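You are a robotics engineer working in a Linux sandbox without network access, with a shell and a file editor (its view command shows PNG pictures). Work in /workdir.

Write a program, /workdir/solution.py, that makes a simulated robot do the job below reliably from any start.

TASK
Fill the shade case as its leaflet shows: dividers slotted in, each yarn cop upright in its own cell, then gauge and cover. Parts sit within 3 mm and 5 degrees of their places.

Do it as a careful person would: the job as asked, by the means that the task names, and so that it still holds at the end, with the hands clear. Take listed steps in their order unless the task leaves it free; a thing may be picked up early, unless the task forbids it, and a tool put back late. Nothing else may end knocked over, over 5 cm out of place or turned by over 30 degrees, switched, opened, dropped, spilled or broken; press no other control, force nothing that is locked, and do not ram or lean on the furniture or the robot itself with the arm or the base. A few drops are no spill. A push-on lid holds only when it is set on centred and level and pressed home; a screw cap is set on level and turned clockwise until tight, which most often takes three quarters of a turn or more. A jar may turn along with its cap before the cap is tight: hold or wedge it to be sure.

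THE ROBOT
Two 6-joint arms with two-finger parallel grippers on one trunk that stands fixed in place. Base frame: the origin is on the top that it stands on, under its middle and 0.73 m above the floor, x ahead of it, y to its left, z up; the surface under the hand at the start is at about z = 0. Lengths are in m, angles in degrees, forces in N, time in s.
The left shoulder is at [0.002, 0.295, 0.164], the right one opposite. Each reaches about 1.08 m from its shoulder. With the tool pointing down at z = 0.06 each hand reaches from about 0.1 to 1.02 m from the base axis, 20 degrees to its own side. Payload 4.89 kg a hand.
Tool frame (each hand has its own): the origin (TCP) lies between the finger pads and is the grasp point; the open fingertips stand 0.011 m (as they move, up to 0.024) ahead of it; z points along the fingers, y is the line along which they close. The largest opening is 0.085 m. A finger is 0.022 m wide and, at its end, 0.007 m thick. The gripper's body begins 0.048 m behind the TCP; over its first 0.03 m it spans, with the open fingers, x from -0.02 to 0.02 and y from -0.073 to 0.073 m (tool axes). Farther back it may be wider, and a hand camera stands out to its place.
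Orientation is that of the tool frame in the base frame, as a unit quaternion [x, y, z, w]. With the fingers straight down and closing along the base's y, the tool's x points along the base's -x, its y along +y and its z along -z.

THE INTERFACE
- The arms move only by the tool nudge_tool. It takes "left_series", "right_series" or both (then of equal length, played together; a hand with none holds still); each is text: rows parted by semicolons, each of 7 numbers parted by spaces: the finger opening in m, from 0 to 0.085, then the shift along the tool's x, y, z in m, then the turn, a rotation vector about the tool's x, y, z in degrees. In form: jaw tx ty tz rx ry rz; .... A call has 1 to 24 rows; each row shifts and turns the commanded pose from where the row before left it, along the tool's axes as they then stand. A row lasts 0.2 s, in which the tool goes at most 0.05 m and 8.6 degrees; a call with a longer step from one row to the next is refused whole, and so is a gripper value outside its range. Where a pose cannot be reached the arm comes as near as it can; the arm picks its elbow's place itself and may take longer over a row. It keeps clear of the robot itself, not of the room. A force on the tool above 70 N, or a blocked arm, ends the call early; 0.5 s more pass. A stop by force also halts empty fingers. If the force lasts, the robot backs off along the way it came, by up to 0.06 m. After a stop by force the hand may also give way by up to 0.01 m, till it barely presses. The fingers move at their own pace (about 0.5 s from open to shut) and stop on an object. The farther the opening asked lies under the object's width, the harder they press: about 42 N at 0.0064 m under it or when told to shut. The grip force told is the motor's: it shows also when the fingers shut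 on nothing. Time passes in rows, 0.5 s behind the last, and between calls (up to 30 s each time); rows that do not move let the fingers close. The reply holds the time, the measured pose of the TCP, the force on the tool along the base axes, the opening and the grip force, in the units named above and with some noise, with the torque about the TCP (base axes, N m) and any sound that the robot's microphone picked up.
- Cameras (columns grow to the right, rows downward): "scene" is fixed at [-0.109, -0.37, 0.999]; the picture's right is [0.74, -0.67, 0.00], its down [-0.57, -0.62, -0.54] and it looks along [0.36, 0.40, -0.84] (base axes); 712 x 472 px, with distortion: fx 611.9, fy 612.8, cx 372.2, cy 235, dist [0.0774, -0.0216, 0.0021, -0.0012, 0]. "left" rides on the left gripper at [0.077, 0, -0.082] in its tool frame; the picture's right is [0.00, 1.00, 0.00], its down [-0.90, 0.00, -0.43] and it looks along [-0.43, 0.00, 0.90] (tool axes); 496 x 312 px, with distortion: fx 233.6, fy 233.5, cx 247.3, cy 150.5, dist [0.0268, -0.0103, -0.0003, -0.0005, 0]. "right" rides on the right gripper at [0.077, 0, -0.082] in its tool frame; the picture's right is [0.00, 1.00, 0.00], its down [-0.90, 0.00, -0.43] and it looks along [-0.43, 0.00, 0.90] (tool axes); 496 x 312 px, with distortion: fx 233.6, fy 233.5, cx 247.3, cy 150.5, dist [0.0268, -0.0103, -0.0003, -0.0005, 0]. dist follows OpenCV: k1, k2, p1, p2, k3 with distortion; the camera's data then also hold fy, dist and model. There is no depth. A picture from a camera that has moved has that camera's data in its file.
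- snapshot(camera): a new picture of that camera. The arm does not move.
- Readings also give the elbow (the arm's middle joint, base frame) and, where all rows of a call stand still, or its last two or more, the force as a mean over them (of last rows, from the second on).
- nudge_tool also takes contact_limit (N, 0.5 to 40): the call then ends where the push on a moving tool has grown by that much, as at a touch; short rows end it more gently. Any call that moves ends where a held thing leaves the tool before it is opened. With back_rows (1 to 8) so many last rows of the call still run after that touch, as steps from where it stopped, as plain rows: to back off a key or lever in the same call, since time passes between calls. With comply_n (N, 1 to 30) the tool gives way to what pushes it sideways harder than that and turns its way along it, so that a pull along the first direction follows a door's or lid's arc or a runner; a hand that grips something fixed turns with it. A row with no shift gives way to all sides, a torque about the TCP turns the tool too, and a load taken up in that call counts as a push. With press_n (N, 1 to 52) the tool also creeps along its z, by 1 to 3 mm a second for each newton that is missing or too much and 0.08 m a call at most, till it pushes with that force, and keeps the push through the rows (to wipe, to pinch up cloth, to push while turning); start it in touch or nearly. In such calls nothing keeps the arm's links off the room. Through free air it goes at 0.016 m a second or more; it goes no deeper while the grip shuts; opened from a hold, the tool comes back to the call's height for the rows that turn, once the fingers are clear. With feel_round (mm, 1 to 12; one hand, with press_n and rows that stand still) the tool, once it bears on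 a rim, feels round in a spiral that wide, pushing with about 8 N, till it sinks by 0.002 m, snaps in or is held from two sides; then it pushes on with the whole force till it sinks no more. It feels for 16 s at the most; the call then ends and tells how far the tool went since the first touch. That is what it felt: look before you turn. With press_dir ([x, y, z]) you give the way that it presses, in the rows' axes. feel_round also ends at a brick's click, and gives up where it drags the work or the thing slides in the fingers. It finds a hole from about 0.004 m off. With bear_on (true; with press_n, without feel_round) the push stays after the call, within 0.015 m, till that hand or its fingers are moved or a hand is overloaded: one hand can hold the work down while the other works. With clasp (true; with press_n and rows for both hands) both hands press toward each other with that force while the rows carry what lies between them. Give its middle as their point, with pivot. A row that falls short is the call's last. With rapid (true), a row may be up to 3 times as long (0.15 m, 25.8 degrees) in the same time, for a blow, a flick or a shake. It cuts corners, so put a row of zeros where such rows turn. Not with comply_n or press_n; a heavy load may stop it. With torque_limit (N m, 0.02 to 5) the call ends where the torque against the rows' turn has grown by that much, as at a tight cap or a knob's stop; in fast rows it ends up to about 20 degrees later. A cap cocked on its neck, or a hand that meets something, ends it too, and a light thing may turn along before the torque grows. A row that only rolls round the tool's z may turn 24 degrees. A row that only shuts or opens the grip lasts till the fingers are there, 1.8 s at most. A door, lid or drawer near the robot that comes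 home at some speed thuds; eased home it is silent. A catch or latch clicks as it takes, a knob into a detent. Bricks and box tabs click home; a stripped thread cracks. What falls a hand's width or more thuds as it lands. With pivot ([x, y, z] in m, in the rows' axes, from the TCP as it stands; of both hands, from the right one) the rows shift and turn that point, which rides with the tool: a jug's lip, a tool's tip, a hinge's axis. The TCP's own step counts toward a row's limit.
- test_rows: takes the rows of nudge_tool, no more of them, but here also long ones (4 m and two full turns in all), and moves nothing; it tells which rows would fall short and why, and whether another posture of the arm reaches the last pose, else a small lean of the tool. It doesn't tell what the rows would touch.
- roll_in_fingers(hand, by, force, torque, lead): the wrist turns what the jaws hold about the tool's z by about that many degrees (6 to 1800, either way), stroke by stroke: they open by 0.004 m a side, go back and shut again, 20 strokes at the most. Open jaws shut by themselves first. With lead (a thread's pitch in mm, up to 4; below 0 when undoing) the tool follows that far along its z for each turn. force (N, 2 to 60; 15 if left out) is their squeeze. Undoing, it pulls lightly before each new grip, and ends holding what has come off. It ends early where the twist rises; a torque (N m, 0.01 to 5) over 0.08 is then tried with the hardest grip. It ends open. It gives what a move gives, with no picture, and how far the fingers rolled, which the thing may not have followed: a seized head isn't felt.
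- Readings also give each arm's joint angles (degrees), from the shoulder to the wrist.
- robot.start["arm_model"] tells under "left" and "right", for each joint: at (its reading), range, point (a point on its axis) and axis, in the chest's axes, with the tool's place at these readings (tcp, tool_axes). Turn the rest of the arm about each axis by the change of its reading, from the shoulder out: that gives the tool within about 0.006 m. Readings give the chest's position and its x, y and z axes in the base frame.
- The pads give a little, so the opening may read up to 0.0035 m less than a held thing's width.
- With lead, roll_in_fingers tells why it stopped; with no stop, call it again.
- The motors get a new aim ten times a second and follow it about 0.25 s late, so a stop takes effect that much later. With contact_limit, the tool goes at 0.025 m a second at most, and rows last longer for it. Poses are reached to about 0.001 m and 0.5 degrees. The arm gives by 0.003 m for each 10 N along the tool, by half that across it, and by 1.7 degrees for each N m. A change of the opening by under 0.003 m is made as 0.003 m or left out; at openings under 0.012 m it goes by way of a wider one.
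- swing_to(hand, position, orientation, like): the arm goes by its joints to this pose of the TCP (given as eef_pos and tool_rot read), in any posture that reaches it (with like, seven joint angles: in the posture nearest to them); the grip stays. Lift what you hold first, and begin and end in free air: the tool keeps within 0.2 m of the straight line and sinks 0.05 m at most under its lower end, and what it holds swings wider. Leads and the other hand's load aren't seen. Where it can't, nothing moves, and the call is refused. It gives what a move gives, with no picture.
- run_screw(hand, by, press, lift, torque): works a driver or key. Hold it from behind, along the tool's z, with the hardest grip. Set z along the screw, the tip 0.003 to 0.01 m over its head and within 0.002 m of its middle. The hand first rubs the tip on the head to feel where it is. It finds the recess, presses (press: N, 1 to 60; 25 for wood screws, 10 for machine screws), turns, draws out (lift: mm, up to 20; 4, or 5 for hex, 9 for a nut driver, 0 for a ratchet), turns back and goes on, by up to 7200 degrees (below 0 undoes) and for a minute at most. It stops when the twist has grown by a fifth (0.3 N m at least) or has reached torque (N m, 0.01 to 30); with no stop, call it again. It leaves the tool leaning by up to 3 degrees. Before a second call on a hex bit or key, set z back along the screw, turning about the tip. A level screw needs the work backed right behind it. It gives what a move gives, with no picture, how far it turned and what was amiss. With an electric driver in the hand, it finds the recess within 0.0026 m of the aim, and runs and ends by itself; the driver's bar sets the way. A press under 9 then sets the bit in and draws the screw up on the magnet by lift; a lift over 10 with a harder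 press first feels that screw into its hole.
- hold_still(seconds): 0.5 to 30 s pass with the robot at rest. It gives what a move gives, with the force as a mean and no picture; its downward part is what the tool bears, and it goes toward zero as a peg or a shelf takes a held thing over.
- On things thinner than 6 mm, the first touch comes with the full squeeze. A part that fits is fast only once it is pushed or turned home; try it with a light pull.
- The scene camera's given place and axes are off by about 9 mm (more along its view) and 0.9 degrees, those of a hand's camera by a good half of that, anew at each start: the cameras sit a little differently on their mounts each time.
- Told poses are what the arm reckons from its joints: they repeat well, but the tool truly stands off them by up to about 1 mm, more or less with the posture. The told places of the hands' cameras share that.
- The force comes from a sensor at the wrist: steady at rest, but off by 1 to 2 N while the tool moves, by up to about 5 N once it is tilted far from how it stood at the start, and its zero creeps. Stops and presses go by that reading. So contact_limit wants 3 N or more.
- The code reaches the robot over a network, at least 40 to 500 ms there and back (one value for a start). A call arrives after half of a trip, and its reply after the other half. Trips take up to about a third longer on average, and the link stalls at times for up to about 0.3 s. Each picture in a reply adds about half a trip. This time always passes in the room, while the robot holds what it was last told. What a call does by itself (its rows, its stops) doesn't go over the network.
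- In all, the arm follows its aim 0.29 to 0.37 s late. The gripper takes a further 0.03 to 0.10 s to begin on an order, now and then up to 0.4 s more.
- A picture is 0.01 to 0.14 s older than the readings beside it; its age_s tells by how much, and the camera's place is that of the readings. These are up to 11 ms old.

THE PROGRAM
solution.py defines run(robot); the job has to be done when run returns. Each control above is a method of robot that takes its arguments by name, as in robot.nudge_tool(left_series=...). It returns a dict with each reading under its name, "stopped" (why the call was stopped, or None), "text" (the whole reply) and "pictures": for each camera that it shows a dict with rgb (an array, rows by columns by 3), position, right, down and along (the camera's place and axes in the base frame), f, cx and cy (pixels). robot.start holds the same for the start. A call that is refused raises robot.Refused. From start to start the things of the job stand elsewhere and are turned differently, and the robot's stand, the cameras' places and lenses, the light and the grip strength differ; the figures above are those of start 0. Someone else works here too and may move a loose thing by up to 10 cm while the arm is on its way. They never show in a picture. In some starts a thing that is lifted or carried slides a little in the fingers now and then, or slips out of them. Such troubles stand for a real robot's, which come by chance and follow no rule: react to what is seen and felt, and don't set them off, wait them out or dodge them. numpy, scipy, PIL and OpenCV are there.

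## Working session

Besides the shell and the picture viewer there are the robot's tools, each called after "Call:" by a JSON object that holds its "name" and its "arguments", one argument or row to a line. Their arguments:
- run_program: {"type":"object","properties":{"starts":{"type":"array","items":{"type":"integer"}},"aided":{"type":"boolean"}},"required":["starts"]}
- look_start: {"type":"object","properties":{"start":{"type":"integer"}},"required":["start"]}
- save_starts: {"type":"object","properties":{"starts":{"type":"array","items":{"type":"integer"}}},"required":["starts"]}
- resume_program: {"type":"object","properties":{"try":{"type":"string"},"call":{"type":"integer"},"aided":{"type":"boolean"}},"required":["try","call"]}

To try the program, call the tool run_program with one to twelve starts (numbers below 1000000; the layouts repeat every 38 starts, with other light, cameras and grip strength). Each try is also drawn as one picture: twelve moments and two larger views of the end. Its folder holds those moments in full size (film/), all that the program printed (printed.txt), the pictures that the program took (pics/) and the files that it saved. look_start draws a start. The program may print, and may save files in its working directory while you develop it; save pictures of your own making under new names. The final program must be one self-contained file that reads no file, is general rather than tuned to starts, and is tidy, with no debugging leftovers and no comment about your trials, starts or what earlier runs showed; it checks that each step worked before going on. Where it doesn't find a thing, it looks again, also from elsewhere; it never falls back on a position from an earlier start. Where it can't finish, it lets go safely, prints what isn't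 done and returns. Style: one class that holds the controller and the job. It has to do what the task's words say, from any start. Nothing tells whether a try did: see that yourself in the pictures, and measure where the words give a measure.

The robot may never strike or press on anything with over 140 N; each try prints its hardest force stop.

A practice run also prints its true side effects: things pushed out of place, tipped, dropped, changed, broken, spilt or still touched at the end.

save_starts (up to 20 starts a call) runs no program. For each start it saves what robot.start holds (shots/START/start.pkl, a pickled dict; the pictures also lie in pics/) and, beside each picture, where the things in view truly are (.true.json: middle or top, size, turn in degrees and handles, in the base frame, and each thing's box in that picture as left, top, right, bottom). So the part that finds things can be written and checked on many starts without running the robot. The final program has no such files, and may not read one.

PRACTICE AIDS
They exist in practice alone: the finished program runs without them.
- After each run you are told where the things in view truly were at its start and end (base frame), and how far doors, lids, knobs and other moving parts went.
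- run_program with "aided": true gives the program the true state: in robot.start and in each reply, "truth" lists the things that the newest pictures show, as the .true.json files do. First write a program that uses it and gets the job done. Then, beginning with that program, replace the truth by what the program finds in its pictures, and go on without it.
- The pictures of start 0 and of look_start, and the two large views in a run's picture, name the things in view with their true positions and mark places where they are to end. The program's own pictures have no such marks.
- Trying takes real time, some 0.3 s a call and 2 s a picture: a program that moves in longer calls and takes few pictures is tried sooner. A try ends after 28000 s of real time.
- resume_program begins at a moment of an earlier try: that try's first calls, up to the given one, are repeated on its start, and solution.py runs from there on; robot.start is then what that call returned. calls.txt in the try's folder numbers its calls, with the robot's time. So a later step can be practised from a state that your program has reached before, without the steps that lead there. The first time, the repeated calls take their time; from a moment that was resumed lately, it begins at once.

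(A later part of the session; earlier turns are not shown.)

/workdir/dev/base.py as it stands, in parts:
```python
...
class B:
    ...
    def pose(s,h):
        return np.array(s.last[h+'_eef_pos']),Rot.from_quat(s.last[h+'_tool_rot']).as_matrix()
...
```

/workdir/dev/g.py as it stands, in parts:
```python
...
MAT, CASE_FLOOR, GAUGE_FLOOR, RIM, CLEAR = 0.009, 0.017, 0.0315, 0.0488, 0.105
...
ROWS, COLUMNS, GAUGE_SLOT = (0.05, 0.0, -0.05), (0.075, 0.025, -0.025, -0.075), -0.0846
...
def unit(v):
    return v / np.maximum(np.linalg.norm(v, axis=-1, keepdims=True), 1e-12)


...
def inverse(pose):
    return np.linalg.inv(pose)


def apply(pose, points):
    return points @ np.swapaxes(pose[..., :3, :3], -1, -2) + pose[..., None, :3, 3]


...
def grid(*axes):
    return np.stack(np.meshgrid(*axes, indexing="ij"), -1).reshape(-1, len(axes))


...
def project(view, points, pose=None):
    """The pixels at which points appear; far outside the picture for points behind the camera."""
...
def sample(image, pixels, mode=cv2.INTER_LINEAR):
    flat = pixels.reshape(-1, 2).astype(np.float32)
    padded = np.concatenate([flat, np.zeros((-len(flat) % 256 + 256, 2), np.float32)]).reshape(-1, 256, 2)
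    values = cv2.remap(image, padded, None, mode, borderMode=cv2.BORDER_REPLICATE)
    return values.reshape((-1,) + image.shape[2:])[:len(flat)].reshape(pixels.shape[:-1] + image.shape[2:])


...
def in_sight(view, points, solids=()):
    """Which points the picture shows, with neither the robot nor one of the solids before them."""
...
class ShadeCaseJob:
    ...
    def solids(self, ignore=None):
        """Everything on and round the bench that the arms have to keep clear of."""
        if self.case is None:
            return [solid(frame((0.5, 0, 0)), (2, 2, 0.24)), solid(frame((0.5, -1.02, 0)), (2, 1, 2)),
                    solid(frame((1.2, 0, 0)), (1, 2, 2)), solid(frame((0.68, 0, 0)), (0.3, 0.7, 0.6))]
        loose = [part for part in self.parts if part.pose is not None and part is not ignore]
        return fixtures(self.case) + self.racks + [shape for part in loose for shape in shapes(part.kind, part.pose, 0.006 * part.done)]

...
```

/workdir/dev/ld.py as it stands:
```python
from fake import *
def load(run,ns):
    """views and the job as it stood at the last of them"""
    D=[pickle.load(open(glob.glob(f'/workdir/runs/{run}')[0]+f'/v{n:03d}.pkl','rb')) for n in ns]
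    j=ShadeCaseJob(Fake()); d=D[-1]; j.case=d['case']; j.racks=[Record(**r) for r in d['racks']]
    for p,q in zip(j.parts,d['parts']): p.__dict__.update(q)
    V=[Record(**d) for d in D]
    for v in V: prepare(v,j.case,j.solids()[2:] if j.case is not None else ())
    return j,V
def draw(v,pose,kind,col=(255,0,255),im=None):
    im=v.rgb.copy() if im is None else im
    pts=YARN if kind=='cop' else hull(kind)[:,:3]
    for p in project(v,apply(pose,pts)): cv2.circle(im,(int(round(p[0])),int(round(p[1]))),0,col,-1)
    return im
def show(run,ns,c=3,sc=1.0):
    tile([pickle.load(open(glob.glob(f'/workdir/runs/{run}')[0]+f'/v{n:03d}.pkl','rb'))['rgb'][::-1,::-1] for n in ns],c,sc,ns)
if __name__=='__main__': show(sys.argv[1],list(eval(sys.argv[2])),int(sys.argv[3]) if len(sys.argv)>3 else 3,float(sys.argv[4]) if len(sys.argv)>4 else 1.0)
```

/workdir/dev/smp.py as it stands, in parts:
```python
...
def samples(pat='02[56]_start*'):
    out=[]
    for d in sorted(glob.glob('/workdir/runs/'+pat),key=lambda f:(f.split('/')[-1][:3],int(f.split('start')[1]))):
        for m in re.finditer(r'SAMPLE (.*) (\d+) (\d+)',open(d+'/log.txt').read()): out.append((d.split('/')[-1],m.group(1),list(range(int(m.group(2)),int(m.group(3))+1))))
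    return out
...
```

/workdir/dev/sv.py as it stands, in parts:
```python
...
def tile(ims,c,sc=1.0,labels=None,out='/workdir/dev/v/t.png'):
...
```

Call:
{"name": "run_program", "arguments": {
  "starts": [4,19,21,23,24,26,27,29,31,32],
  "aided": true
}}

```text
start 4: the program ran to its end; ended at 482 s after 225 calls; force stops 0; side effects: none; picture: runs/026_start4/film.png
truly, at the start (base frame, m): long divider middle [0.176, 0.27, 0.026], turned -90.0 degrees; long divider middle [0.226, 0.27, 0.026], turned -90.0 degrees; short divider middle [0.371, -0.17, 0.026], turned 0.0 degrees; short divider middle [0.371, -0.21, 0.026], turned 0.0 degrees; short divider middle [0.371, -0.25, 0.026], turned 0.0 degrees; red yarn cop middle [0.075, -0.178, 0.018], turned 88.0 degrees; pink yarn cop middle [0.265, -0.503, 0.018], turned -178.0 degrees; orange yarn cop middle [0.463, -0.423, 0.044], turned -115.0 degrees; yellow yarn cop middle [0.477, -0.299, 0.044], turned -1.0 degrees; teal yarn cop middle [0.482, -0.065, 0.044], turned 169.0 degrees; blue yarn cop middle [0.319, -0.317, 0.044], turned 44.0 degrees; purple yarn cop middle [0.143, -0.094, 0.044], turned -47.0 degrees; white yarn cop middle [0.202, -0.19, 0.044], turned 27.0 degrees; grey yarn cop middle [0.15, -0.028, 0.044], turned 162.0 degrees; brown yarn cop middle [0.339, -0.492, 0.018], turned 179.0 degrees; black yarn cop middle [0.231, -0.337, 0.044], turned 98.0 degrees
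truly, at the end (base frame, m): long divider middle [0.281, -0.011, 0.032], turned -90.0 degrees; long divider middle [0.331, -0.011, 0.032], turned -90.0 degrees; short divider middle [0.371, -0.146, 0.024], turned 0.0 degrees; short divider middle [0.371, -0.21, 0.026], turned 0.0 degrees; short divider middle [0.371, -0.25, 0.026], turned 0.0 degrees; red yarn cop middle [0.075, -0.178, 0.018], turned 88.0 degrees; orange yarn cop middle [0.463, -0.423, 0.044], turned -115.0 degrees; yellow yarn cop middle [0.477, -0.299, 0.044], turned -1.0 degrees; green yarn cop middle [0.188, -0.276, 0.044], turned 81.0 degrees; teal yarn cop middle [0.456, -0.064, 0.044], turned 166.0 degrees; blue yarn cop middle [0.319, -0.317, 0.044], turned 44.0 degrees; purple yarn cop middle [0.143, -0.094, 0.044], turned -47.0 degrees; white yarn cop middle [0.202, -0.19, 0.044], turned 27.0 degrees; grey yarn cop middle [0.15, -0.028, 0.044], turned 162.0 degrees; brown yarn cop middle [0.339, -0.492, 0.018], turned 179.0 degrees; black yarn cop middle [0.231, -0.337, 0.044], turned 98.0 degrees

start 19: the program ran to its end; ended at 600 s after 263 calls; force stops 0; side effects: none; picture: runs/026_start19/film.png
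truly, at the start (base frame, m): long divider middle [0.225, 0.22, 0.026], turned -90.0 degrees; long divider middle [0.275, 0.22, 0.026], turned -90.0 degrees; short divider middle [0.42, -0.22, 0.026], turned 0.0 degrees; short divider middle [0.42, -0.26, 0.026], turned 0.0 degrees; short divider middle [0.42, -0.3, 0.026], turned 0.0 degrees; red yarn cop middle [0.359, -0.353, 0.044], turned -90.0 degrees; pink yarn cop middle [0.138, -0.13, 0.018], turned -89.0 degrees; orange yarn cop middle [0.14, -0.066, 0.018], turned -90.0 degrees; yellow yarn cop middle [0.257, -0.354, 0.044], turned -16.0 degrees; green yarn cop middle [0.218, -0.213, 0.044], turned -166.0 degrees; teal yarn cop middle [0.483, -0.138, 0.044], turned -133.0 degrees; blue yarn cop middle [0.355, -0.549, 0.018], turned -176.0 degrees; white yarn cop middle [0.487, -0.538, 0.018], turned -180.0 degrees; grey yarn cop middle [0.539, -0.404, 0.044], turned -30.0 degrees; brown yarn cop middle [0.18, -0.551, 0.018], turned -3.0 degrees; black yarn cop middle [0.344, -0.417, 0.044], turned 53.0 degrees
truly, at the end (base frame, m): long divider middle [0.329, -0.06, 0.032], turned -90.0 degrees; long divider middle [0.379, -0.06, 0.032], turned -90.0 degrees; short divider middle [0.354, -0.01, 0.032], turned 0.0 degrees; short divider middle [0.422, -0.237, 0.018], turned 0.0 degrees; short divider middle [0.42, -0.3, 0.026], turned 0.0 degrees; red yarn cop middle [0.359, -0.353, 0.044], turned -89.0 degrees; pink yarn cop middle [0.138, -0.13, 0.018], turned -89.0 degrees; orange yarn cop middle [0.14, -0.066, 0.018], turned -90.0 degrees; green yarn cop middle [0.218, -0.213, 0.044], turned -166.0 degrees; teal yarn cop middle [0.483, -0.138, 0.044], turned -133.0 degrees; blue yarn cop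 middle [0.355, -0.549, 0.018], turned -176.0 degrees; white yarn cop middle [0.487, -0.538, 0.018], turned -180.0 degrees; grey yarn cop middle [0.539, -0.404, 0.044], turned -30.0 degrees; brown yarn cop middle [0.18, -0.551, 0.018], turned -3.0 degrees; brass wraps gauge middle [0.331, 0.132, 0.032], turned -89.0 degrees; clear case cover middle [0.47, 0.217, 0.062], turned -90.0 degrees

start 21: the program ran to its end; ended at 733 s after 324 calls; force stops 0; side effects: none; picture: runs/026_start21/film.png
truly, at the start (base frame, m): long divider middle [0.225, 0.32, 0.026], turned -90.0 degrees; long divider middle [0.275, 0.32, 0.026], turned -90.0 degrees; short divider middle [0.42, -0.12, 0.026], turned 0.0 degrees; short divider middle [0.42, -0.16, 0.026], turned 0.0 degrees; short divider middle [0.42, -0.2, 0.026], turned 0.0 degrees; red yarn cop middle [0.127, -0.224, 0.018], turned 88.0 degrees; pink yarn cop middle [0.219, -0.151, 0.044], turned 92.0 degrees; orange yarn cop middle [0.136, -0.098, 0.018], turned -88.0 degrees; yellow yarn cop middle [0.522, -0.326, 0.044], turned -169.0 degrees; green yarn cop middle [0.205, -0.373, 0.044], turned 163.0 degrees; teal yarn cop middle [0.554, -0.208, 0.044], turned -93.0 degrees; blue yarn cop middle [0.216, -0.298, 0.044], turned -75.0 degrees; purple yarn cop middle [0.419, -0.245, 0.044], turned 119.0 degrees; white yarn cop middle [0.278, -0.165, 0.044], turned 82.0 degrees; grey yarn cop middle [0.519, -0.016, 0.044], turned -143.0 degrees; brown yarn cop middle [0.478, -0.446, 0.018], turned 3.0 degrees
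truly, at the end (base frame, m): long divider middle [0.379, 0.04, 0.032], turned -90.0 degrees; long divider middle [0.329, 0.04, 0.032], turned -90.0 degrees; short divider middle [0.354, 0.09, 0.032], turned 0.0 degrees; short divider middle [0.354, 0.04, 0.032], turned 0.0 degrees; short divider middle [0.419, -0.186, 0.024], turned 0.0 degrees; red yarn cop middle [0.127, -0.224, 0.018], turned 88.0 degrees; pink yarn cop middle [0.219, -0.151, 0.044], turned 92.0 degrees; orange yarn cop middle [0.136, -0.098, 0.018], turned -88.0 degrees; yellow yarn cop middle [0.522, -0.326, 0.044], turned -169.0 degrees; green yarn cop middle [0.205, -0.373, 0.044], turned 163.0 degrees; teal yarn cop middle [0.554, -0.208, 0.044], turned -93.0 degrees; blue yarn cop middle [0.216, -0.298, 0.044], turned -75.0 degrees; purple yarn cop middle [0.419, -0.245, 0.044], turned 119.0 degrees; white yarn cop middle [0.278, -0.165, 0.044], turned 82.0 degrees; grey yarn cop middle [0.519, -0.016, 0.044], turned -143.0 degrees; brown yarn cop middle [0.478, -0.446, 0.018], turned 3.0 degrees

start 23: the program ran to its end; ended at 543 s after 272 calls; force stops 0; side effects: none; picture: runs/026_start23/film.png
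truly, at the start (base frame, m): long divider middle [0.176, 0.27, 0.026], turned -90.0 degrees; long divider middle [0.226, 0.27, 0.026], turned -90.0 degrees; short divider middle [0.371, -0.17, 0.026], turned 0.0 degrees; short divider middle [0.371, -0.21, 0.026], turned 0.0 degrees; short divider middle [0.371, -0.25, 0.026], turned 0.0 degrees; red yarn cop middle [0.224, -0.26, 0.044], turned -130.0 degrees; pink yarn cop middle [0.25, -0.36, 0.044], turned 69.0 degrees; orange yarn cop middle [0.33, -0.288, 0.044], turned 80.0 degrees; yellow yarn cop middle [0.487, -0.235, 0.044], turned 168.0 degrees; green yarn cop middle [0.191, -0.329, 0.027], turned -63.0 degrees; teal yarn cop middle [0.312, -0.397, 0.044], turned -5.0 degrees; blue yarn cop middle [0.14, 0.049, 0.044], turned 132.0 degrees; white yarn cop middle [0.395, -0.437, 0.044], turned -177.0 degrees; grey yarn cop middle [0.478, -0.114, 0.044], turned 108.0 degrees; brown yarn cop middle [0.47, -0.329, 0.044], turned 180.0 degrees; black yarn cop middle [0.08, -0.123, 0.018], turned -92.0 degrees
truly, at the end (base frame, m): long divider middle [0.28, -0.01, 0.032], turned -90.0 degrees; long divider middle [0.33, -0.01, 0.032], turned -90.0 degrees; short divider middle [0.305, 0.04, 0.032], turned 0.0 degrees; short divider middle [0.371, -0.21, 0.026], turned 0.0 degrees; short divider middle [0.371, -0.25, 0.026], turned 0.0 degrees; red yarn cop middle [0.224, -0.26, 0.044], turned -130.0 degrees; pink yarn cop middle [0.25, -0.36, 0.044], turned 69.0 degrees; orange yarn cop middle [0.33, -0.288, 0.044], turned 80.0 degrees; yellow yarn cop middle [0.487, -0.236, 0.044], turned 168.0 degrees; green yarn cop middle [0.191, -0.329, 0.027], turned -63.0 degrees; teal yarn cop middle [0.312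, -0.397, 0.044], turned -5.0 degrees; blue yarn cop middle [0.14, 0.049, 0.044], turned 132.0 degrees; purple yarn cop middle [0.152, -0.281, 0.044], turned -106.0 degrees; white yarn cop middle [0.396, -0.437, 0.044], turned -177.0 degrees; grey yarn cop middle [0.478, -0.115, 0.044], turned 108.0 degrees; brown yarn cop middle [0.47, -0.33, 0.044], turned 180.0 degrees

start 24: the program ran to its end; ended at 580 s after 293 calls; force stops 0; side effects: none; picture: runs/026_start24/film.png
truly, at the start (base frame, m): long divider middle [0.225, 0.27, 0.026], turned -90.0 degrees; long divider middle [0.275, 0.27, 0.026], turned -90.0 degrees; short divider middle [0.42, -0.17, 0.026], turned 0.0 degrees; short divider middle [0.42, -0.21, 0.026], turned 0.0 degrees; short divider middle [0.42, -0.25, 0.026], turned 0.0 degrees; red yarn cop middle [0.37, -0.365, 0.044], turned 176.0 degrees; pink yarn cop middle [0.4, -0.489, 0.018], turned 0.0 degrees; orange yarn cop middle [0.194, -0.009, 0.044], turned 38.0 degrees; yellow yarn cop middle [0.505, -0.396, 0.044], turned -143.0 degrees; green yarn cop middle [0.203, -0.392, 0.044], turned 28.0 degrees; teal yarn cop middle [0.329, -0.496, 0.018], turned 0.0 degrees; blue yarn cop middle [0.191, -0.169, 0.044], turned -111.0 degrees; purple yarn cop middle [0.488, -0.319, 0.044], turned -176.0 degrees; white yarn cop middle [0.269, -0.187, 0.044], turned -115.0 degrees; grey yarn cop middle [0.525, -0.105, 0.044], turned -134.0 degrees; brown yarn cop middle [0.303, -0.322, 0.044], turned -96.0 degrees
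truly, at the end (base frame, m): long divider middle [0.329, -0.01, 0.032], turned -90.0 degrees; long divider middle [0.379, -0.01, 0.032], turned -90.0 degrees; short divider middle [0.354, 0.04, 0.032], turned 0.0 degrees; red yarn cop middle [0.37, -0.365, 0.044], turned 176.0 degrees; pink yarn cop middle [0.4, -0.489, 0.018], turned 0.0 degrees; yellow yarn cop middle [0.505, -0.396, 0.044], turned -143.0 degrees; green yarn cop middle [0.203, -0.392, 0.044], turned 28.0 degrees; teal yarn cop middle [0.329, -0.496, 0.018], turned 0.0 degrees; blue yarn cop middle [0.191, -0.169, 0.044], turned -111.0 degrees; purple yarn cop middle [0.488, -0.319, 0.044], turned -176.0 degrees; white yarn cop middle [0.269, -0.187, 0.044], turned -115.0 degrees; brown yarn cop middle [0.303, -0.322, 0.044], turned -96.0 degrees; black yarn cop middle [0.234, -0.299, 0.044], turned 35.0 degrees; brass wraps gauge middle [0.33, 0.29, 0.032], turned -90.0 degrees; clear case cover middle [0.45, 0.316, 0.062], turned -90.0 degrees; beige work board middle [0.475, -0.01, 0.011], turned -90.0 degrees

start 26: the program ran to its end; ended at 683 s after 325 calls; force stops 0; side effects: none; picture: runs/026_start26/film.png
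truly, at the start (base frame, m): long divider middle [0.225, 0.32, 0.026], turned -90.0 degrees; long divider middle [0.275, 0.32, 0.026], turned -90.0 degrees; short divider middle [0.42, -0.12, 0.026], turned 0.0 degrees; short divider middle [0.42, -0.16, 0.026], turned 0.0 degrees; short divider middle [0.42, -0.2, 0.026], turned 0.0 degrees; red yarn cop middle [0.318, -0.289, 0.044], turned -144.0 degrees; pink yarn cop middle [0.209, 0.078, 0.044], turned 151.0 degrees; yellow yarn cop middle [0.414, -0.243, 0.044], turned 79.0 degrees; green yarn cop middle [0.235, -0.203, 0.044], turned 145.0 degrees; teal yarn cop middle [0.203, 0.003, 0.044], turned -171.0 degrees; purple yarn cop middle [0.253, -0.269, 0.044], turned 167.0 degrees; white yarn cop middle [0.358, -0.449, 0.018], turned 177.0 degrees; grey yarn cop middle [0.514, 0.097, 0.044], turned 156.0 degrees; brown yarn cop middle [0.52, -0.345, 0.044], turned 104.0 degrees; black yarn cop middle [0.251, -0.127, 0.044], turned 80.0 degrees; brass wraps gauge middle [0.33, 0.34, 0.032], turned -90.0 degrees
truly, at the end (base frame, m): long divider middle [0.33, 0.04, 0.032], turned -90.0 degrees; long divider middle [0.38, 0.04, 0.032], turned -90.0 degrees; short divider middle [0.354, 0.09, 0.032], turned 0.0 degrees; short divider middle [0.354, 0.041, 0.032], turned 0.0 degrees; short divider middle [0.419, -0.2, 0.026], turned 0.0 degrees; red yarn cop middle [0.318, -0.289, 0.044], turned -144.0 degrees; pink yarn cop middle [0.209, 0.078, 0.044], turned 151.0 degrees; orange yarn cop middle [0.135, -0.296, 0.018], turned -90.0 degrees; yellow yarn cop middle [0.414, -0.243, 0.044], turned 79.0 degrees; green yarn cop middle [0.235, -0.203, 0.044], turned 145.0 degrees; teal yarn cop middle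 [0.203, 0.003, 0.044], turned -171.0 degrees; blue yarn cop middle [0.217, -0.444, 0.018], turned -179.0 degrees; purple yarn cop middle [0.253, -0.269, 0.044], turned 167.0 degrees; white yarn cop middle [0.358, -0.449, 0.018], turned 177.0 degrees; grey yarn cop middle [0.514, 0.097, 0.044], turned 156.0 degrees; brown yarn cop middle [0.52, -0.345, 0.044], turned 104.0 degrees

start 27: the program ran to its end; ended at 418 s after 225 calls; force stops 0; side effects: none; picture: runs/026_start27/film.png
truly, at the start (base frame, m): long divider middle [0.225, 0.37, 0.026], turned -90.0 degrees; long divider middle [0.275, 0.37, 0.026], turned -90.0 degrees; short divider middle [0.42, -0.07, 0.026], turned 0.0 degrees; short divider middle [0.42, -0.11, 0.026], turned 0.0 degrees; short divider middle [0.42, -0.15, 0.026], turned 0.0 degrees; pink yarn cop middle [0.127, -0.211, 0.018], turned -93.0 degrees; orange yarn cop middle [0.126, -0.067, 0.018], turned 91.0 degrees; yellow yarn cop middle [0.513, -0.329, 0.044], turned 18.0 degrees; green yarn cop middle [0.536, -0.149, 0.044], turned -3.0 degrees; teal yarn cop middle [0.494, 0.083, 0.044], turned -37.0 degrees; blue yarn cop middle [0.369, -0.299, 0.044], turned -39.0 degrees; purple yarn cop middle [0.209, -0.132, 0.044], turned 47.0 degrees; white yarn cop middle [0.473, -0.272, 0.044], turned 175.0 degrees; grey yarn cop middle [0.189, 0.214, 0.044], turned -6.0 degrees; brown yarn cop middle [0.401, -0.217, 0.044], turned 87.0 degrees; black yarn cop middle [0.123, 0.089, 0.018], turned 89.0 degrees
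truly, at the end (base frame, m): long divider middle [0.329, 0.089, 0.032], turned -90.0 degrees; long divider middle [0.38, 0.089, 0.032], turned -90.0 degrees; short divider middle [0.42, -0.07, 0.026], turned 0.0 degrees; short divider middle [0.42, -0.11, 0.026], turned 0.0 degrees; short divider middle [0.419, -0.151, 0.026], turned 0.0 degrees; red yarn cop middle [0.123, -0.28, 0.018], turned -93.0 degrees; pink yarn cop middle [0.127, -0.211, 0.018], turned -93.0 degrees; orange yarn cop middle [0.126, -0.067, 0.018], turned 91.0 degrees; yellow yarn cop middle [0.513, -0.329, 0.044], turned 18.0 degrees; green yarn cop middle [0.536, -0.149, 0.044], turned -3.0 degrees; teal yarn cop middle [0.494, 0.083, 0.044], turned -37.0 degrees; blue yarn cop middle [0.369, -0.299, 0.044], turned -39.0 degrees; purple yarn cop middle [0.209, -0.132, 0.044], turned 47.0 degrees; white yarn cop middle [0.473, -0.272, 0.044], turned 175.0 degrees; grey yarn cop middle [0.189, 0.214, 0.044], turned -6.0 degrees; brown yarn cop middle [0.401, -0.217, 0.044], turned 87.0 degrees

start 29: the program ran to its end; ended at 605 s after 274 calls; force stops 0; side effects: none; picture: runs/026_start29/film.png
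truly, at the start (base frame, m): long divider middle [0.225, 0.32, 0.026], turned -90.0 degrees; long divider middle [0.275, 0.32, 0.026], turned -90.0 degrees; short divider middle [0.42, -0.12, 0.026], turned 0.0 degrees; short divider middle [0.42, -0.16, 0.026], turned 0.0 degrees; short divider middle [0.42, -0.2, 0.026], turned 0.0 degrees; red yarn cop middle [0.222, -0.232, 0.044], turned -110.0 degrees; pink yarn cop middle [0.2, -0.047, 0.044], turned -86.0 degrees; orange yarn cop middle [0.26, -0.363, 0.044], turned 81.0 degrees; yellow yarn cop middle [0.491, 0.008, 0.044], turned 93.0 degrees; green yarn cop middle [0.377, -0.342, 0.044], turned 175.0 degrees; teal yarn cop middle [0.5, -0.058, 0.044], turned -94.0 degrees; blue yarn cop middle [0.193, 0.033, 0.044], turned -118.0 degrees; purple yarn cop middle [0.198, -0.455, 0.018], turned -179.0 degrees; white yarn cop middle [0.388, -0.45, 0.018], turned 177.0 degrees; grey yarn cop middle [0.405, -0.28, 0.044], turned 12.0 degrees; brown yarn cop middle [0.48, -0.453, 0.018], turned -5.0 degrees
truly, at the end (base frame, m): long divider middle [0.329, 0.04, 0.032], turned -90.0 degrees; long divider middle [0.379, 0.04, 0.032], turned -90.0 degrees; short divider middle [0.419, -0.12, 0.026], turned 0.0 degrees; short divider middle [0.354, 0.09, 0.032], turned 0.0 degrees; short divider middle [0.42, -0.2, 0.026], turned 0.0 degrees; red yarn cop middle [0.222, -0.232, 0.044], turned -110.0 degrees; pink yarn cop middle [0.2, -0.047, 0.044], turned -86.0 degrees; orange yarn cop middle [0.26, -0.363, 0.044], turned 81.0 degrees; yellow yarn cop middle [0.491, 0.008, 0.044], turned 93.0 degrees; teal yarn cop middle [0.5, -0.058, 0.044], turned -94.0 degrees; blue yarn cop middle [0.193, 0.033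, 0.044], turned -118.0 degrees; brass wraps gauge middle [0.304, 0.326, 0.019], turned -91.0 degrees; clear case cover middle [0.376, 0.068, 0.096], turned -89.0 degrees; shade case middle [0.346, 0.04, 0.029], turned -90.0 degrees; beige work board middle [0.475, 0.04, 0.011], turned -90.0 degrees; shade case leaflet middle [0.666, 0.04, 0.142], turned -90.0 degrees

start 31: the program ran to its end; ended at 524 s after 279 calls; force stops 0; side effects: none; picture: runs/026_start31/film.png
truly, at the start (base frame, m): long divider middle [0.225, 0.32, 0.026], turned -90.0 degrees; long divider middle [0.275, 0.32, 0.026], turned -90.0 degrees; short divider middle [0.42, -0.12, 0.026], turned 0.0 degrees; short divider middle [0.42, -0.16, 0.026], turned 0.0 degrees; short divider middle [0.42, -0.2, 0.026], turned 0.0 degrees; red yarn cop middle [0.536, -0.312, 0.044], turned 161.0 degrees; pink yarn cop middle [0.193, -0.044, 0.044], turned 84.0 degrees; orange yarn cop middle [0.305, -0.455, 0.018], turned 180.0 degrees; yellow yarn cop middle [0.307, -0.196, 0.044], turned -141.0 degrees; green yarn cop middle [0.199, -0.383, 0.044], turned -144.0 degrees; teal yarn cop middle [0.533, -0.219, 0.044], turned -150.0 degrees; blue yarn cop middle [0.188, -0.192, 0.044], turned -92.0 degrees; purple yarn cop middle [0.374, -0.28, 0.044], turned 75.0 degrees; white yarn cop middle [0.434, -0.311, 0.044], turned -21.0 degrees; grey yarn cop middle [0.297, -0.283, 0.044], turned 106.0 degrees; brown yarn cop middle [0.372, -0.385, 0.044], turned -168.0 degrees
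truly, at the end (base frame, m): long divider middle [0.329, 0.039, 0.032], turned -90.0 degrees; long divider middle [0.38, 0.039, 0.032], turned -90.0 degrees; short divider middle [0.354, 0.09, 0.032], turned 0.0 degrees; short divider middle [0.421, -0.135, 0.019], turned 0.0 degrees; short divider middle [0.42, -0.2, 0.026], turned 0.0 degrees; red yarn cop middle [0.536, -0.312, 0.044], turned 161.0 degrees; pink yarn cop middle [0.193, -0.044, 0.044], turned 84.0 degrees; orange yarn cop middle [0.305, -0.455, 0.018], turned 180.0 degrees; yellow yarn cop middle [0.307, -0.196, 0.044], turned -141.0 degrees; green yarn cop middle [0.199, -0.383, 0.044], turned -144.0 degrees; teal yarn cop middle [0.533, -0.219, 0.044], turned -150.0 degrees; blue yarn cop middle [0.188, -0.192, 0.044], turned -92.0 degrees; purple yarn cop middle [0.374, -0.28, 0.044], turned 75.0 degrees; white yarn cop middle [0.434, -0.311, 0.044], turned -21.0 degrees; grey yarn cop middle [0.297, -0.283, 0.044], turned 106.0 degrees; brown yarn cop middle [0.372, -0.385, 0.044], turned -168.0 degrees

start 32: the program ran to its end; ended at 605 s after 289 calls; force stops 0; side effects: none; picture: runs/026_start32/film.png
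truly, at the start (base frame, m): long divider middle [0.225, 0.32, 0.026], turned -90.0 degrees; long divider middle [0.275, 0.32, 0.026], turned -90.0 degrees; short divider middle [0.42, -0.12, 0.026], turned 0.0 degrees; short divider middle [0.42, -0.16, 0.026], turned 0.0 degrees; short divider middle [0.42, -0.2, 0.026], turned 0.0 degrees; red yarn cop middle [0.379, -0.36, 0.044], turned -46.0 degrees; pink yarn cop middle [0.5, -0.07, 0.044], turned 116.0 degrees; orange yarn cop middle [0.497, -0.341, 0.044], turned 17.0 degrees; yellow yarn cop middle [0.239, -0.283, 0.044], turned -165.0 degrees; green yarn cop middle [0.128, -0.317, 0.018], turned -89.0 degrees; teal yarn cop middle [0.492, -0.245, 0.044], turned 5.0 degrees; blue yarn cop middle [0.2, 0.004, 0.044], turned -170.0 degrees; purple yarn cop middle [0.125, -0.1, 0.018], turned 92.0 degrees; white yarn cop middle [0.238, -0.362, 0.044], turned -22.0 degrees; grey yarn cop middle [0.35, -0.251, 0.044], turned -94.0 degrees; brown yarn cop middle [0.126, -0.228, 0.018], turned 93.0 degrees
truly, at the end (base frame, m): long divider middle [0.379, 0.04, 0.032], turned -90.0 degrees; long divider middle [0.33, 0.04, 0.032], turned -90.0 degrees; short divider middle [0.354, 0.09, 0.032], turned 0.0 degrees; short divider middle [0.42, -0.16, 0.026], turned 0.0 degrees; short divider middle [0.421, -0.183, 0.018], turned 0.0 degrees; red yarn cop middle [0.379, -0.36, 0.044], turned -46.0 degrees; pink yarn cop middle [0.5, -0.07, 0.044], turned 116.0 degrees; orange yarn cop middle [0.497, -0.341, 0.044], turned 17.0 degrees; yellow yarn cop middle [0.239, -0.283, 0.044], turned -165.0 degrees; green yarn cop middle [0.128, -0.317, 0.018], turned -89.0 degrees; teal yarn cop middle [0.492,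 -0.245, 0.044], turned 5.0 degrees; blue yarn cop middle [0.2, 0.004, 0.044], turned -170.0 degrees; purple yarn cop middle [0.125, -0.1, 0.018], turned 92.0 degrees; white yarn cop middle [0.238, -0.362, 0.044], turned -22.0 degrees; grey yarn cop middle [0.35, -0.251, 0.044], turned -94.0 degrees; brown yarn cop middle [0.126, -0.228, 0.018], turned 93.0 degrees
```

```bash
cd /workdir/dev; grep -h -e DROPPED -e 'no pick' -e 'not drop' -e Error ../runs/026_*/log.txt | cut -d']' -f2 | tr '\n' ';'; echo; python smp.py '026_*' 'short|gauge|cover' 1
```

```text
 DROPPED gauge 3 9; DROPPED middle short divider 4 10;no pick cover; DROPPED gauge 7 9; DROPPED right short divider 4 10; DROPPED cover 5 9; DROPPED gauge 12 15; DROPPED middle short divider 2 10; DROPPED cover 18 19;no pick gauge; DROPPED right short divider 8 9;no pick cover; DROPPED gauge 4 9; DROPPED right short divider 1 10; DROPPED cover 5 16; DROPPED gauge 2 9; DROPPED left short divider 1 12; DROPPED cover 1 12; DROPPED gauge 1 9; DROPPED middle short divider 2 9; DROPPED cover 8 9; DROPPED gauge 2 9; DROPPED middle short divider 4 10; DROPPED cover 1 9; DROPPED gauge 3 9; DROPPED middle short divider 5 11; DROPPED cover 3 9; DROPPED gauge 14 34; DROPPED left short divider 4 10; DROPPED cover 7 9;
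026_start4 gauge [] [ 0.53 -0.2   0.17]
026_start4 left short divider ([0.371, -0.146, 0.024], 0.0, 0) [ 0.35 -0.04  0.14]
026_start4 cover [] [ 0.3  -0.01  0.16]
026_start19 gauge [] [0.31 0.03 0.15]
026_start19 middle short divider ([0.422, -0.237, 0.018], 0.0, 61) [ 0.4  -0.14  0.13]
026_start21 gauge [] [0.27 0.04 0.13]
026_start21 right short divider ([0.419, -0.186, 0.024], 0.0, 0) [ 0.39 -0.09  0.13]
026_start21 cover [] [0.35 0.05 0.16]
026_start23 gauge [] [ 0.22 -0.01  0.13]
026_start23 middle short divider ([0.371, -0.21, 0.026], 0.0, 0) [ 0.37 -0.17  0.15]
026_start23 cover [] [ 0.3  -0.01  0.16]
026_start24 right short divider ([0.351, -0.095, 0.051], 0.0, 90) [ 0.36 -0.06  0.12]
026_start26 gauge ([0.325, 0.204, 0.032], -90.0, 0) [0.29 0.09 0.14]
026_start26 right short divider ([0.419, -0.2, 0.026], 0.0, 0) [ 0.42 -0.19  0.15]
026_start26 cover [] [0.44 0.17 0.18]
026_start27 gauge [] [0.32 0.22 0.15]
026_start27 left short divider ([0.419, -0.151, 0.026], 0.0, 0) [ 0.42 -0.14  0.15]
026_start27 cover [] [0.47 0.35 0.19]
026_start29 gauge [] [0.33 0.21 0.15]
026_start29 middle short divider ([0.419, -0.12, 0.026], 0.0, 0) [ 0.41 -0.08  0.14]
026_start29 cover [] [0.35 0.04 0.16]
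026_start31 gauge [] [0.32 0.17 0.15]
026_start31 middle short divider ([0.421, -0.135, 0.019], 0.0, 58) [ 0.39 -0.04  0.14]
026_start31 cover [] [0.44 0.19 0.19]
026_start32 gauge [] [0.31 0.13 0.15]
026_start32 middle short divider ([0.421, -0.183, 0.018], 0.0, 61) [ 0.39 -0.04  0.13]
026_start32 cover [] [0.4  0.12 0.18]
```

View /workdir/dev/v/t.png

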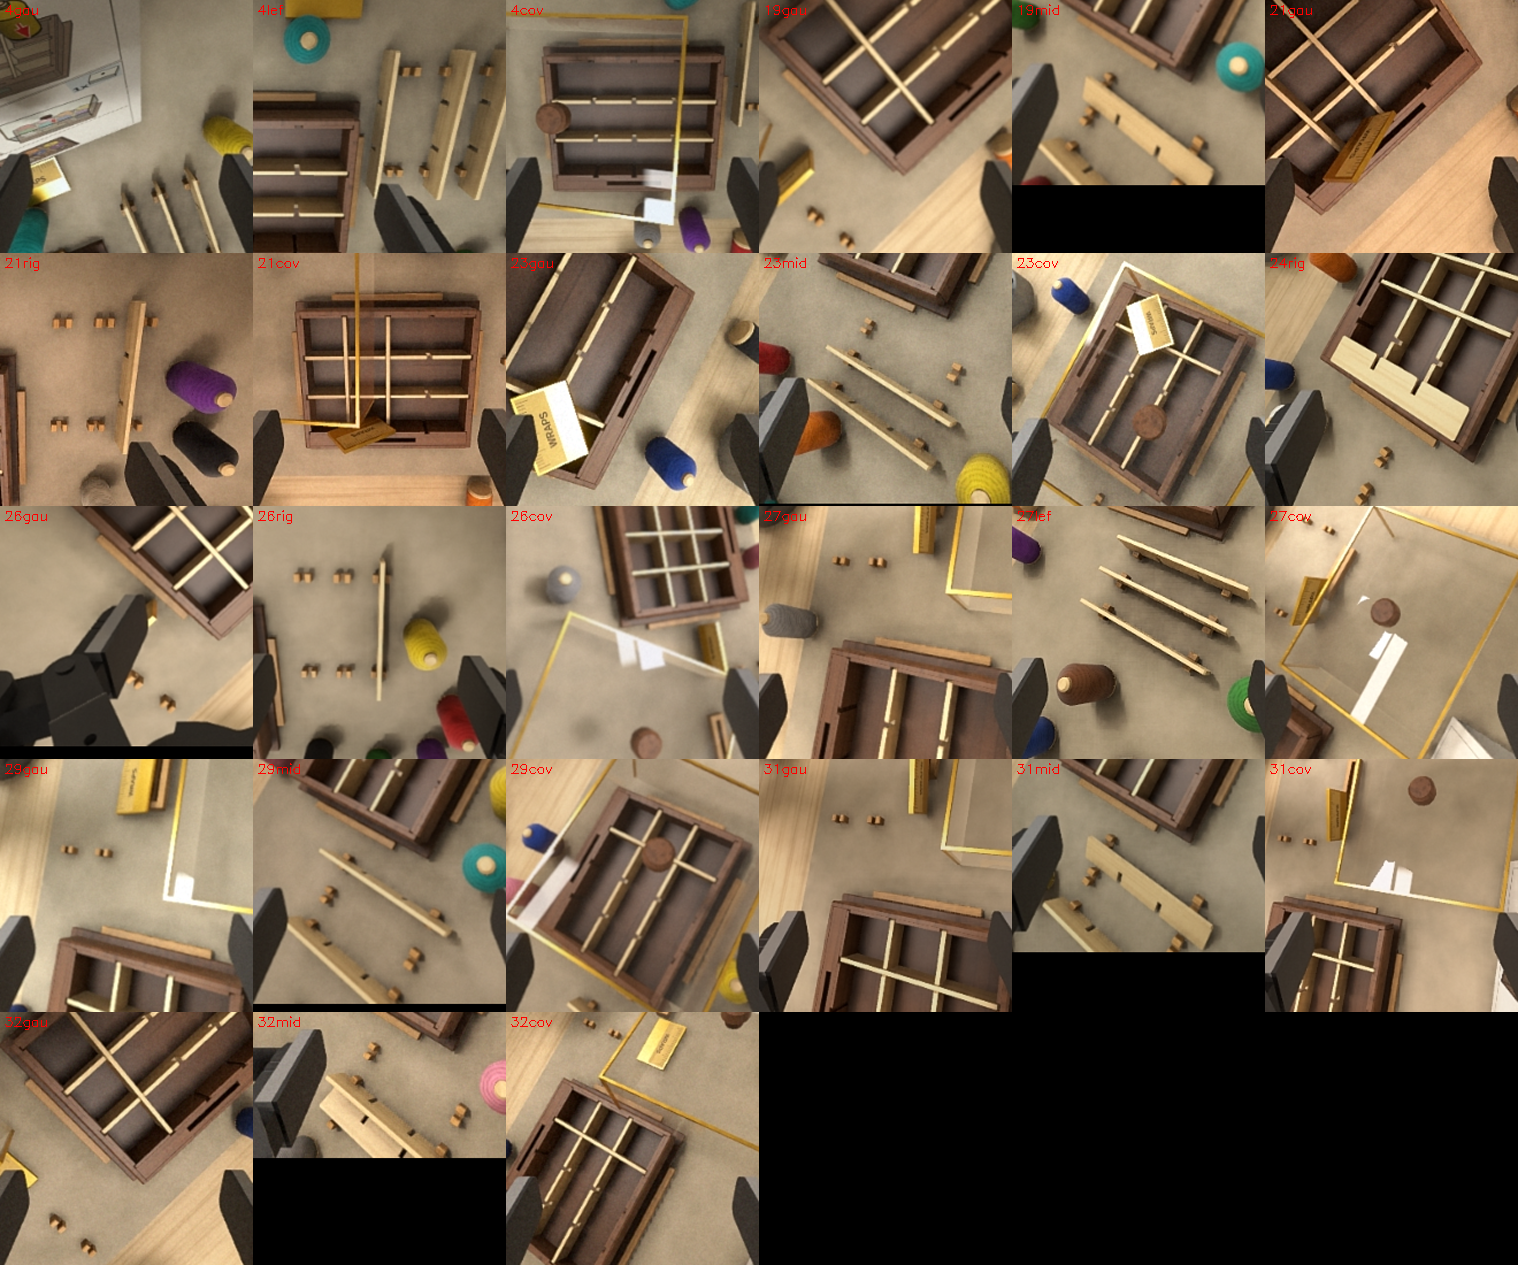

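```bash
cd /workdir/dev; cat > t_wood.py <<'E'
from smp import *
ims=[]
for run,n in (('025_start2',22),('025_start14',23),('025_start25',41),('026_start32',42),('022_start15',26),('026_start21',47)):
    S=[s for s in samples() if s[0]==run and 'div' in s[1]]
    if S: n=S[0][2][1]
    j,V=load(run,[n]); v=V[0]; t=cv2.GaussianBlur(v.tones,(0,0),0.7)
    g=lambda a:np.repeat(np.clip(a*255,0,255).astype('u1')[...,None],3,2)
    ims+=[v.rgb,g(0.3+2*t[...,2]-2*t[...,1]),g(0.2+2.5*(t[...,2]-t[...,1])+1.5*np.maximum(t[...,0],0))]
tile(ims,3,0.8)
E
python t_wood.py
```

```text
(no output)
```

View /workdir/dev/v/t.png

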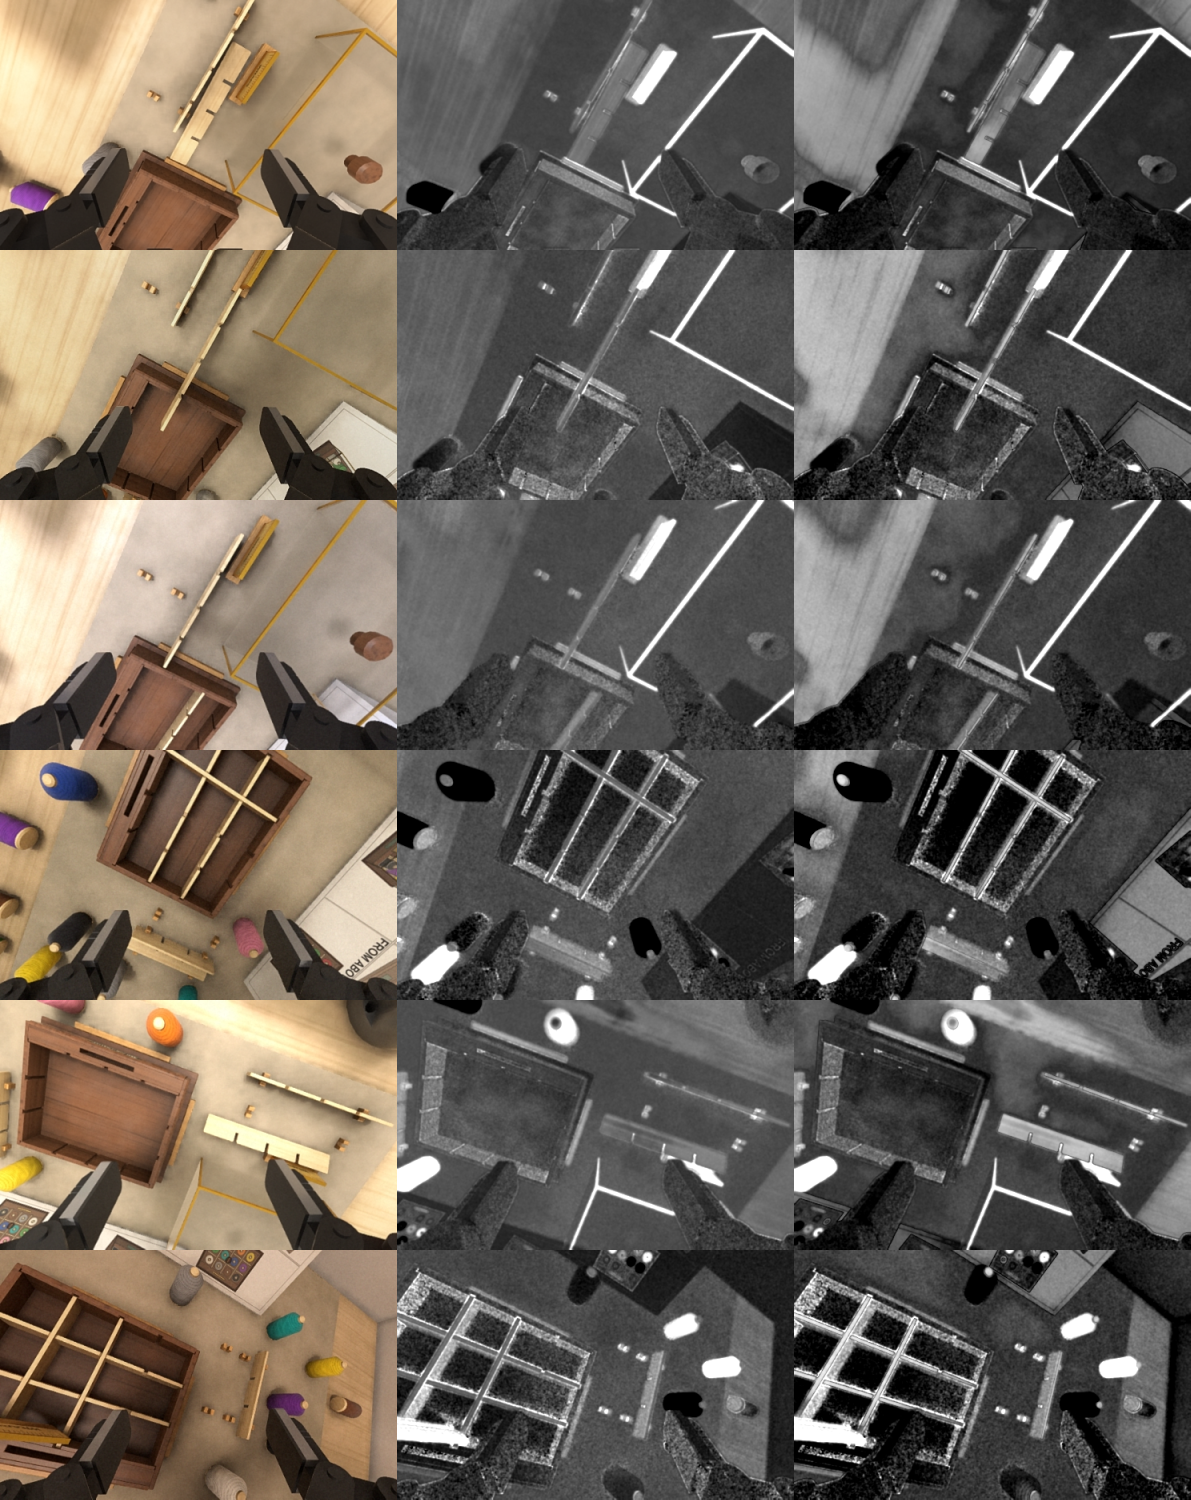

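```bash
cd /workdir/dev; cat > t_wood2.py <<'E'
from smp import *
import collections
A=collections.defaultdict(list)
for run,name,ns in samples():
    if 'div' not in name: continue
    j,V=load(run,ns[:4]); sol=j.solids()[2:]
    for v in V:
        t=cv2.GaussianBlur(v.tones,(0,0),0.7)
        def add(k,pts,s=sol):
            ok=in_sight(v,pts,s)
            if ok.sum()>4: A[k].append(np.median(sample(t,project(v,pts[ok])),0))
        for p in j.parts[:5]:
            if p.pose is not None and p.pose[2,3]>0:
                e=unit(apply(inverse(p.pose),v.pose[None,:3,3]))[0]
                add('top',apply(p.pose,grid(np.linspace(-.07,.07,30),[0],[.015])),[])
                if abs(e[1])>.25: add('face'+'_in'*p.done,apply(p.pose,grid(np.linspace(-.07,.07,30),[.0025*np.sign(e[1])],[-.003,.005])),j.solids(p)[2:])
        add('rim',apply(j.case,grid([-.093,.077],np.linspace(-.09,.09,20),[RIM])),[])
        add('floor',apply(j.case,grid([-.05,0,.05],COLUMNS,[CASE_FLOOR+.002])))
        for s in (1,-1): add('wall',apply(j.case,grid(np.linspace(-.06,.06,20),[s*.0975],[.035])))
        for s in (1,-1): add('owall',apply(j.case,grid(np.linspace(-.06,.06,20),[s*.1071],[.035])),sol[4:])
        add('table',apply(j.case,grid([-.2,-.23],np.linspace(-.3,.3,30),[.002])))
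        for y in (-.3,-.15,.15,.2,.3): add('mat',apply(j.case,grid(np.linspace(-.15,.1,20),[y],[.011])))
for k,a in A.items():
    a=np.array(a); a=np.c_[a,a[:,2]-a[:,1]]; print(f'{k:8}',len(a),*[np.percentile(c,[5,50,95]) for c in a.T])
E
python t_wood2.py
```

```text
top      218 [-0.02  0.22  0.36] [-0.06 -0.    0.05] [-0.02  0.06  0.13] [0.03 0.06 0.09]
face     74 [-0.59 -0.39 -0.21] [0.09 0.11 0.14] [0.21 0.25 0.33] [0.12 0.14 0.19]
rim      83 [-0.63 -0.47 -0.34] [0.15 0.21 0.23] [0.09 0.2  0.24] [-0.06 -0.02  0.01]
floor    72 [-0.83 -0.58 -0.32] [0.06 0.17 0.23] [-0.03  0.13  0.24] [-0.1  -0.04  0.01]
wall     83 [-1.69 -1.33 -0.6 ] [0.12 0.31 0.35] [0.15 0.42 0.52] [-0.01  0.11  0.18]
table    70 [-0.    0.15  0.22] [-0.02  0.04  0.06] [0.03 0.09 0.11] [0.03 0.05 0.06]
mat      237 [-0.33 -0.05  0.1 ] [-0.01  0.    0.03] [-0.02  0.01  0.05] [-0.02  0.    0.03]
face_in  63 [-1.12 -0.92 -0.3 ] [0.1  0.18 0.2 ] [0.21 0.37 0.44] [0.11 0.18 0.24]
owall    54 [-1.24 -1.08 -0.68] [0.19 0.27 0.3 ] [0.19 0.37 0.44] [-0.01  0.1   0.13]
```

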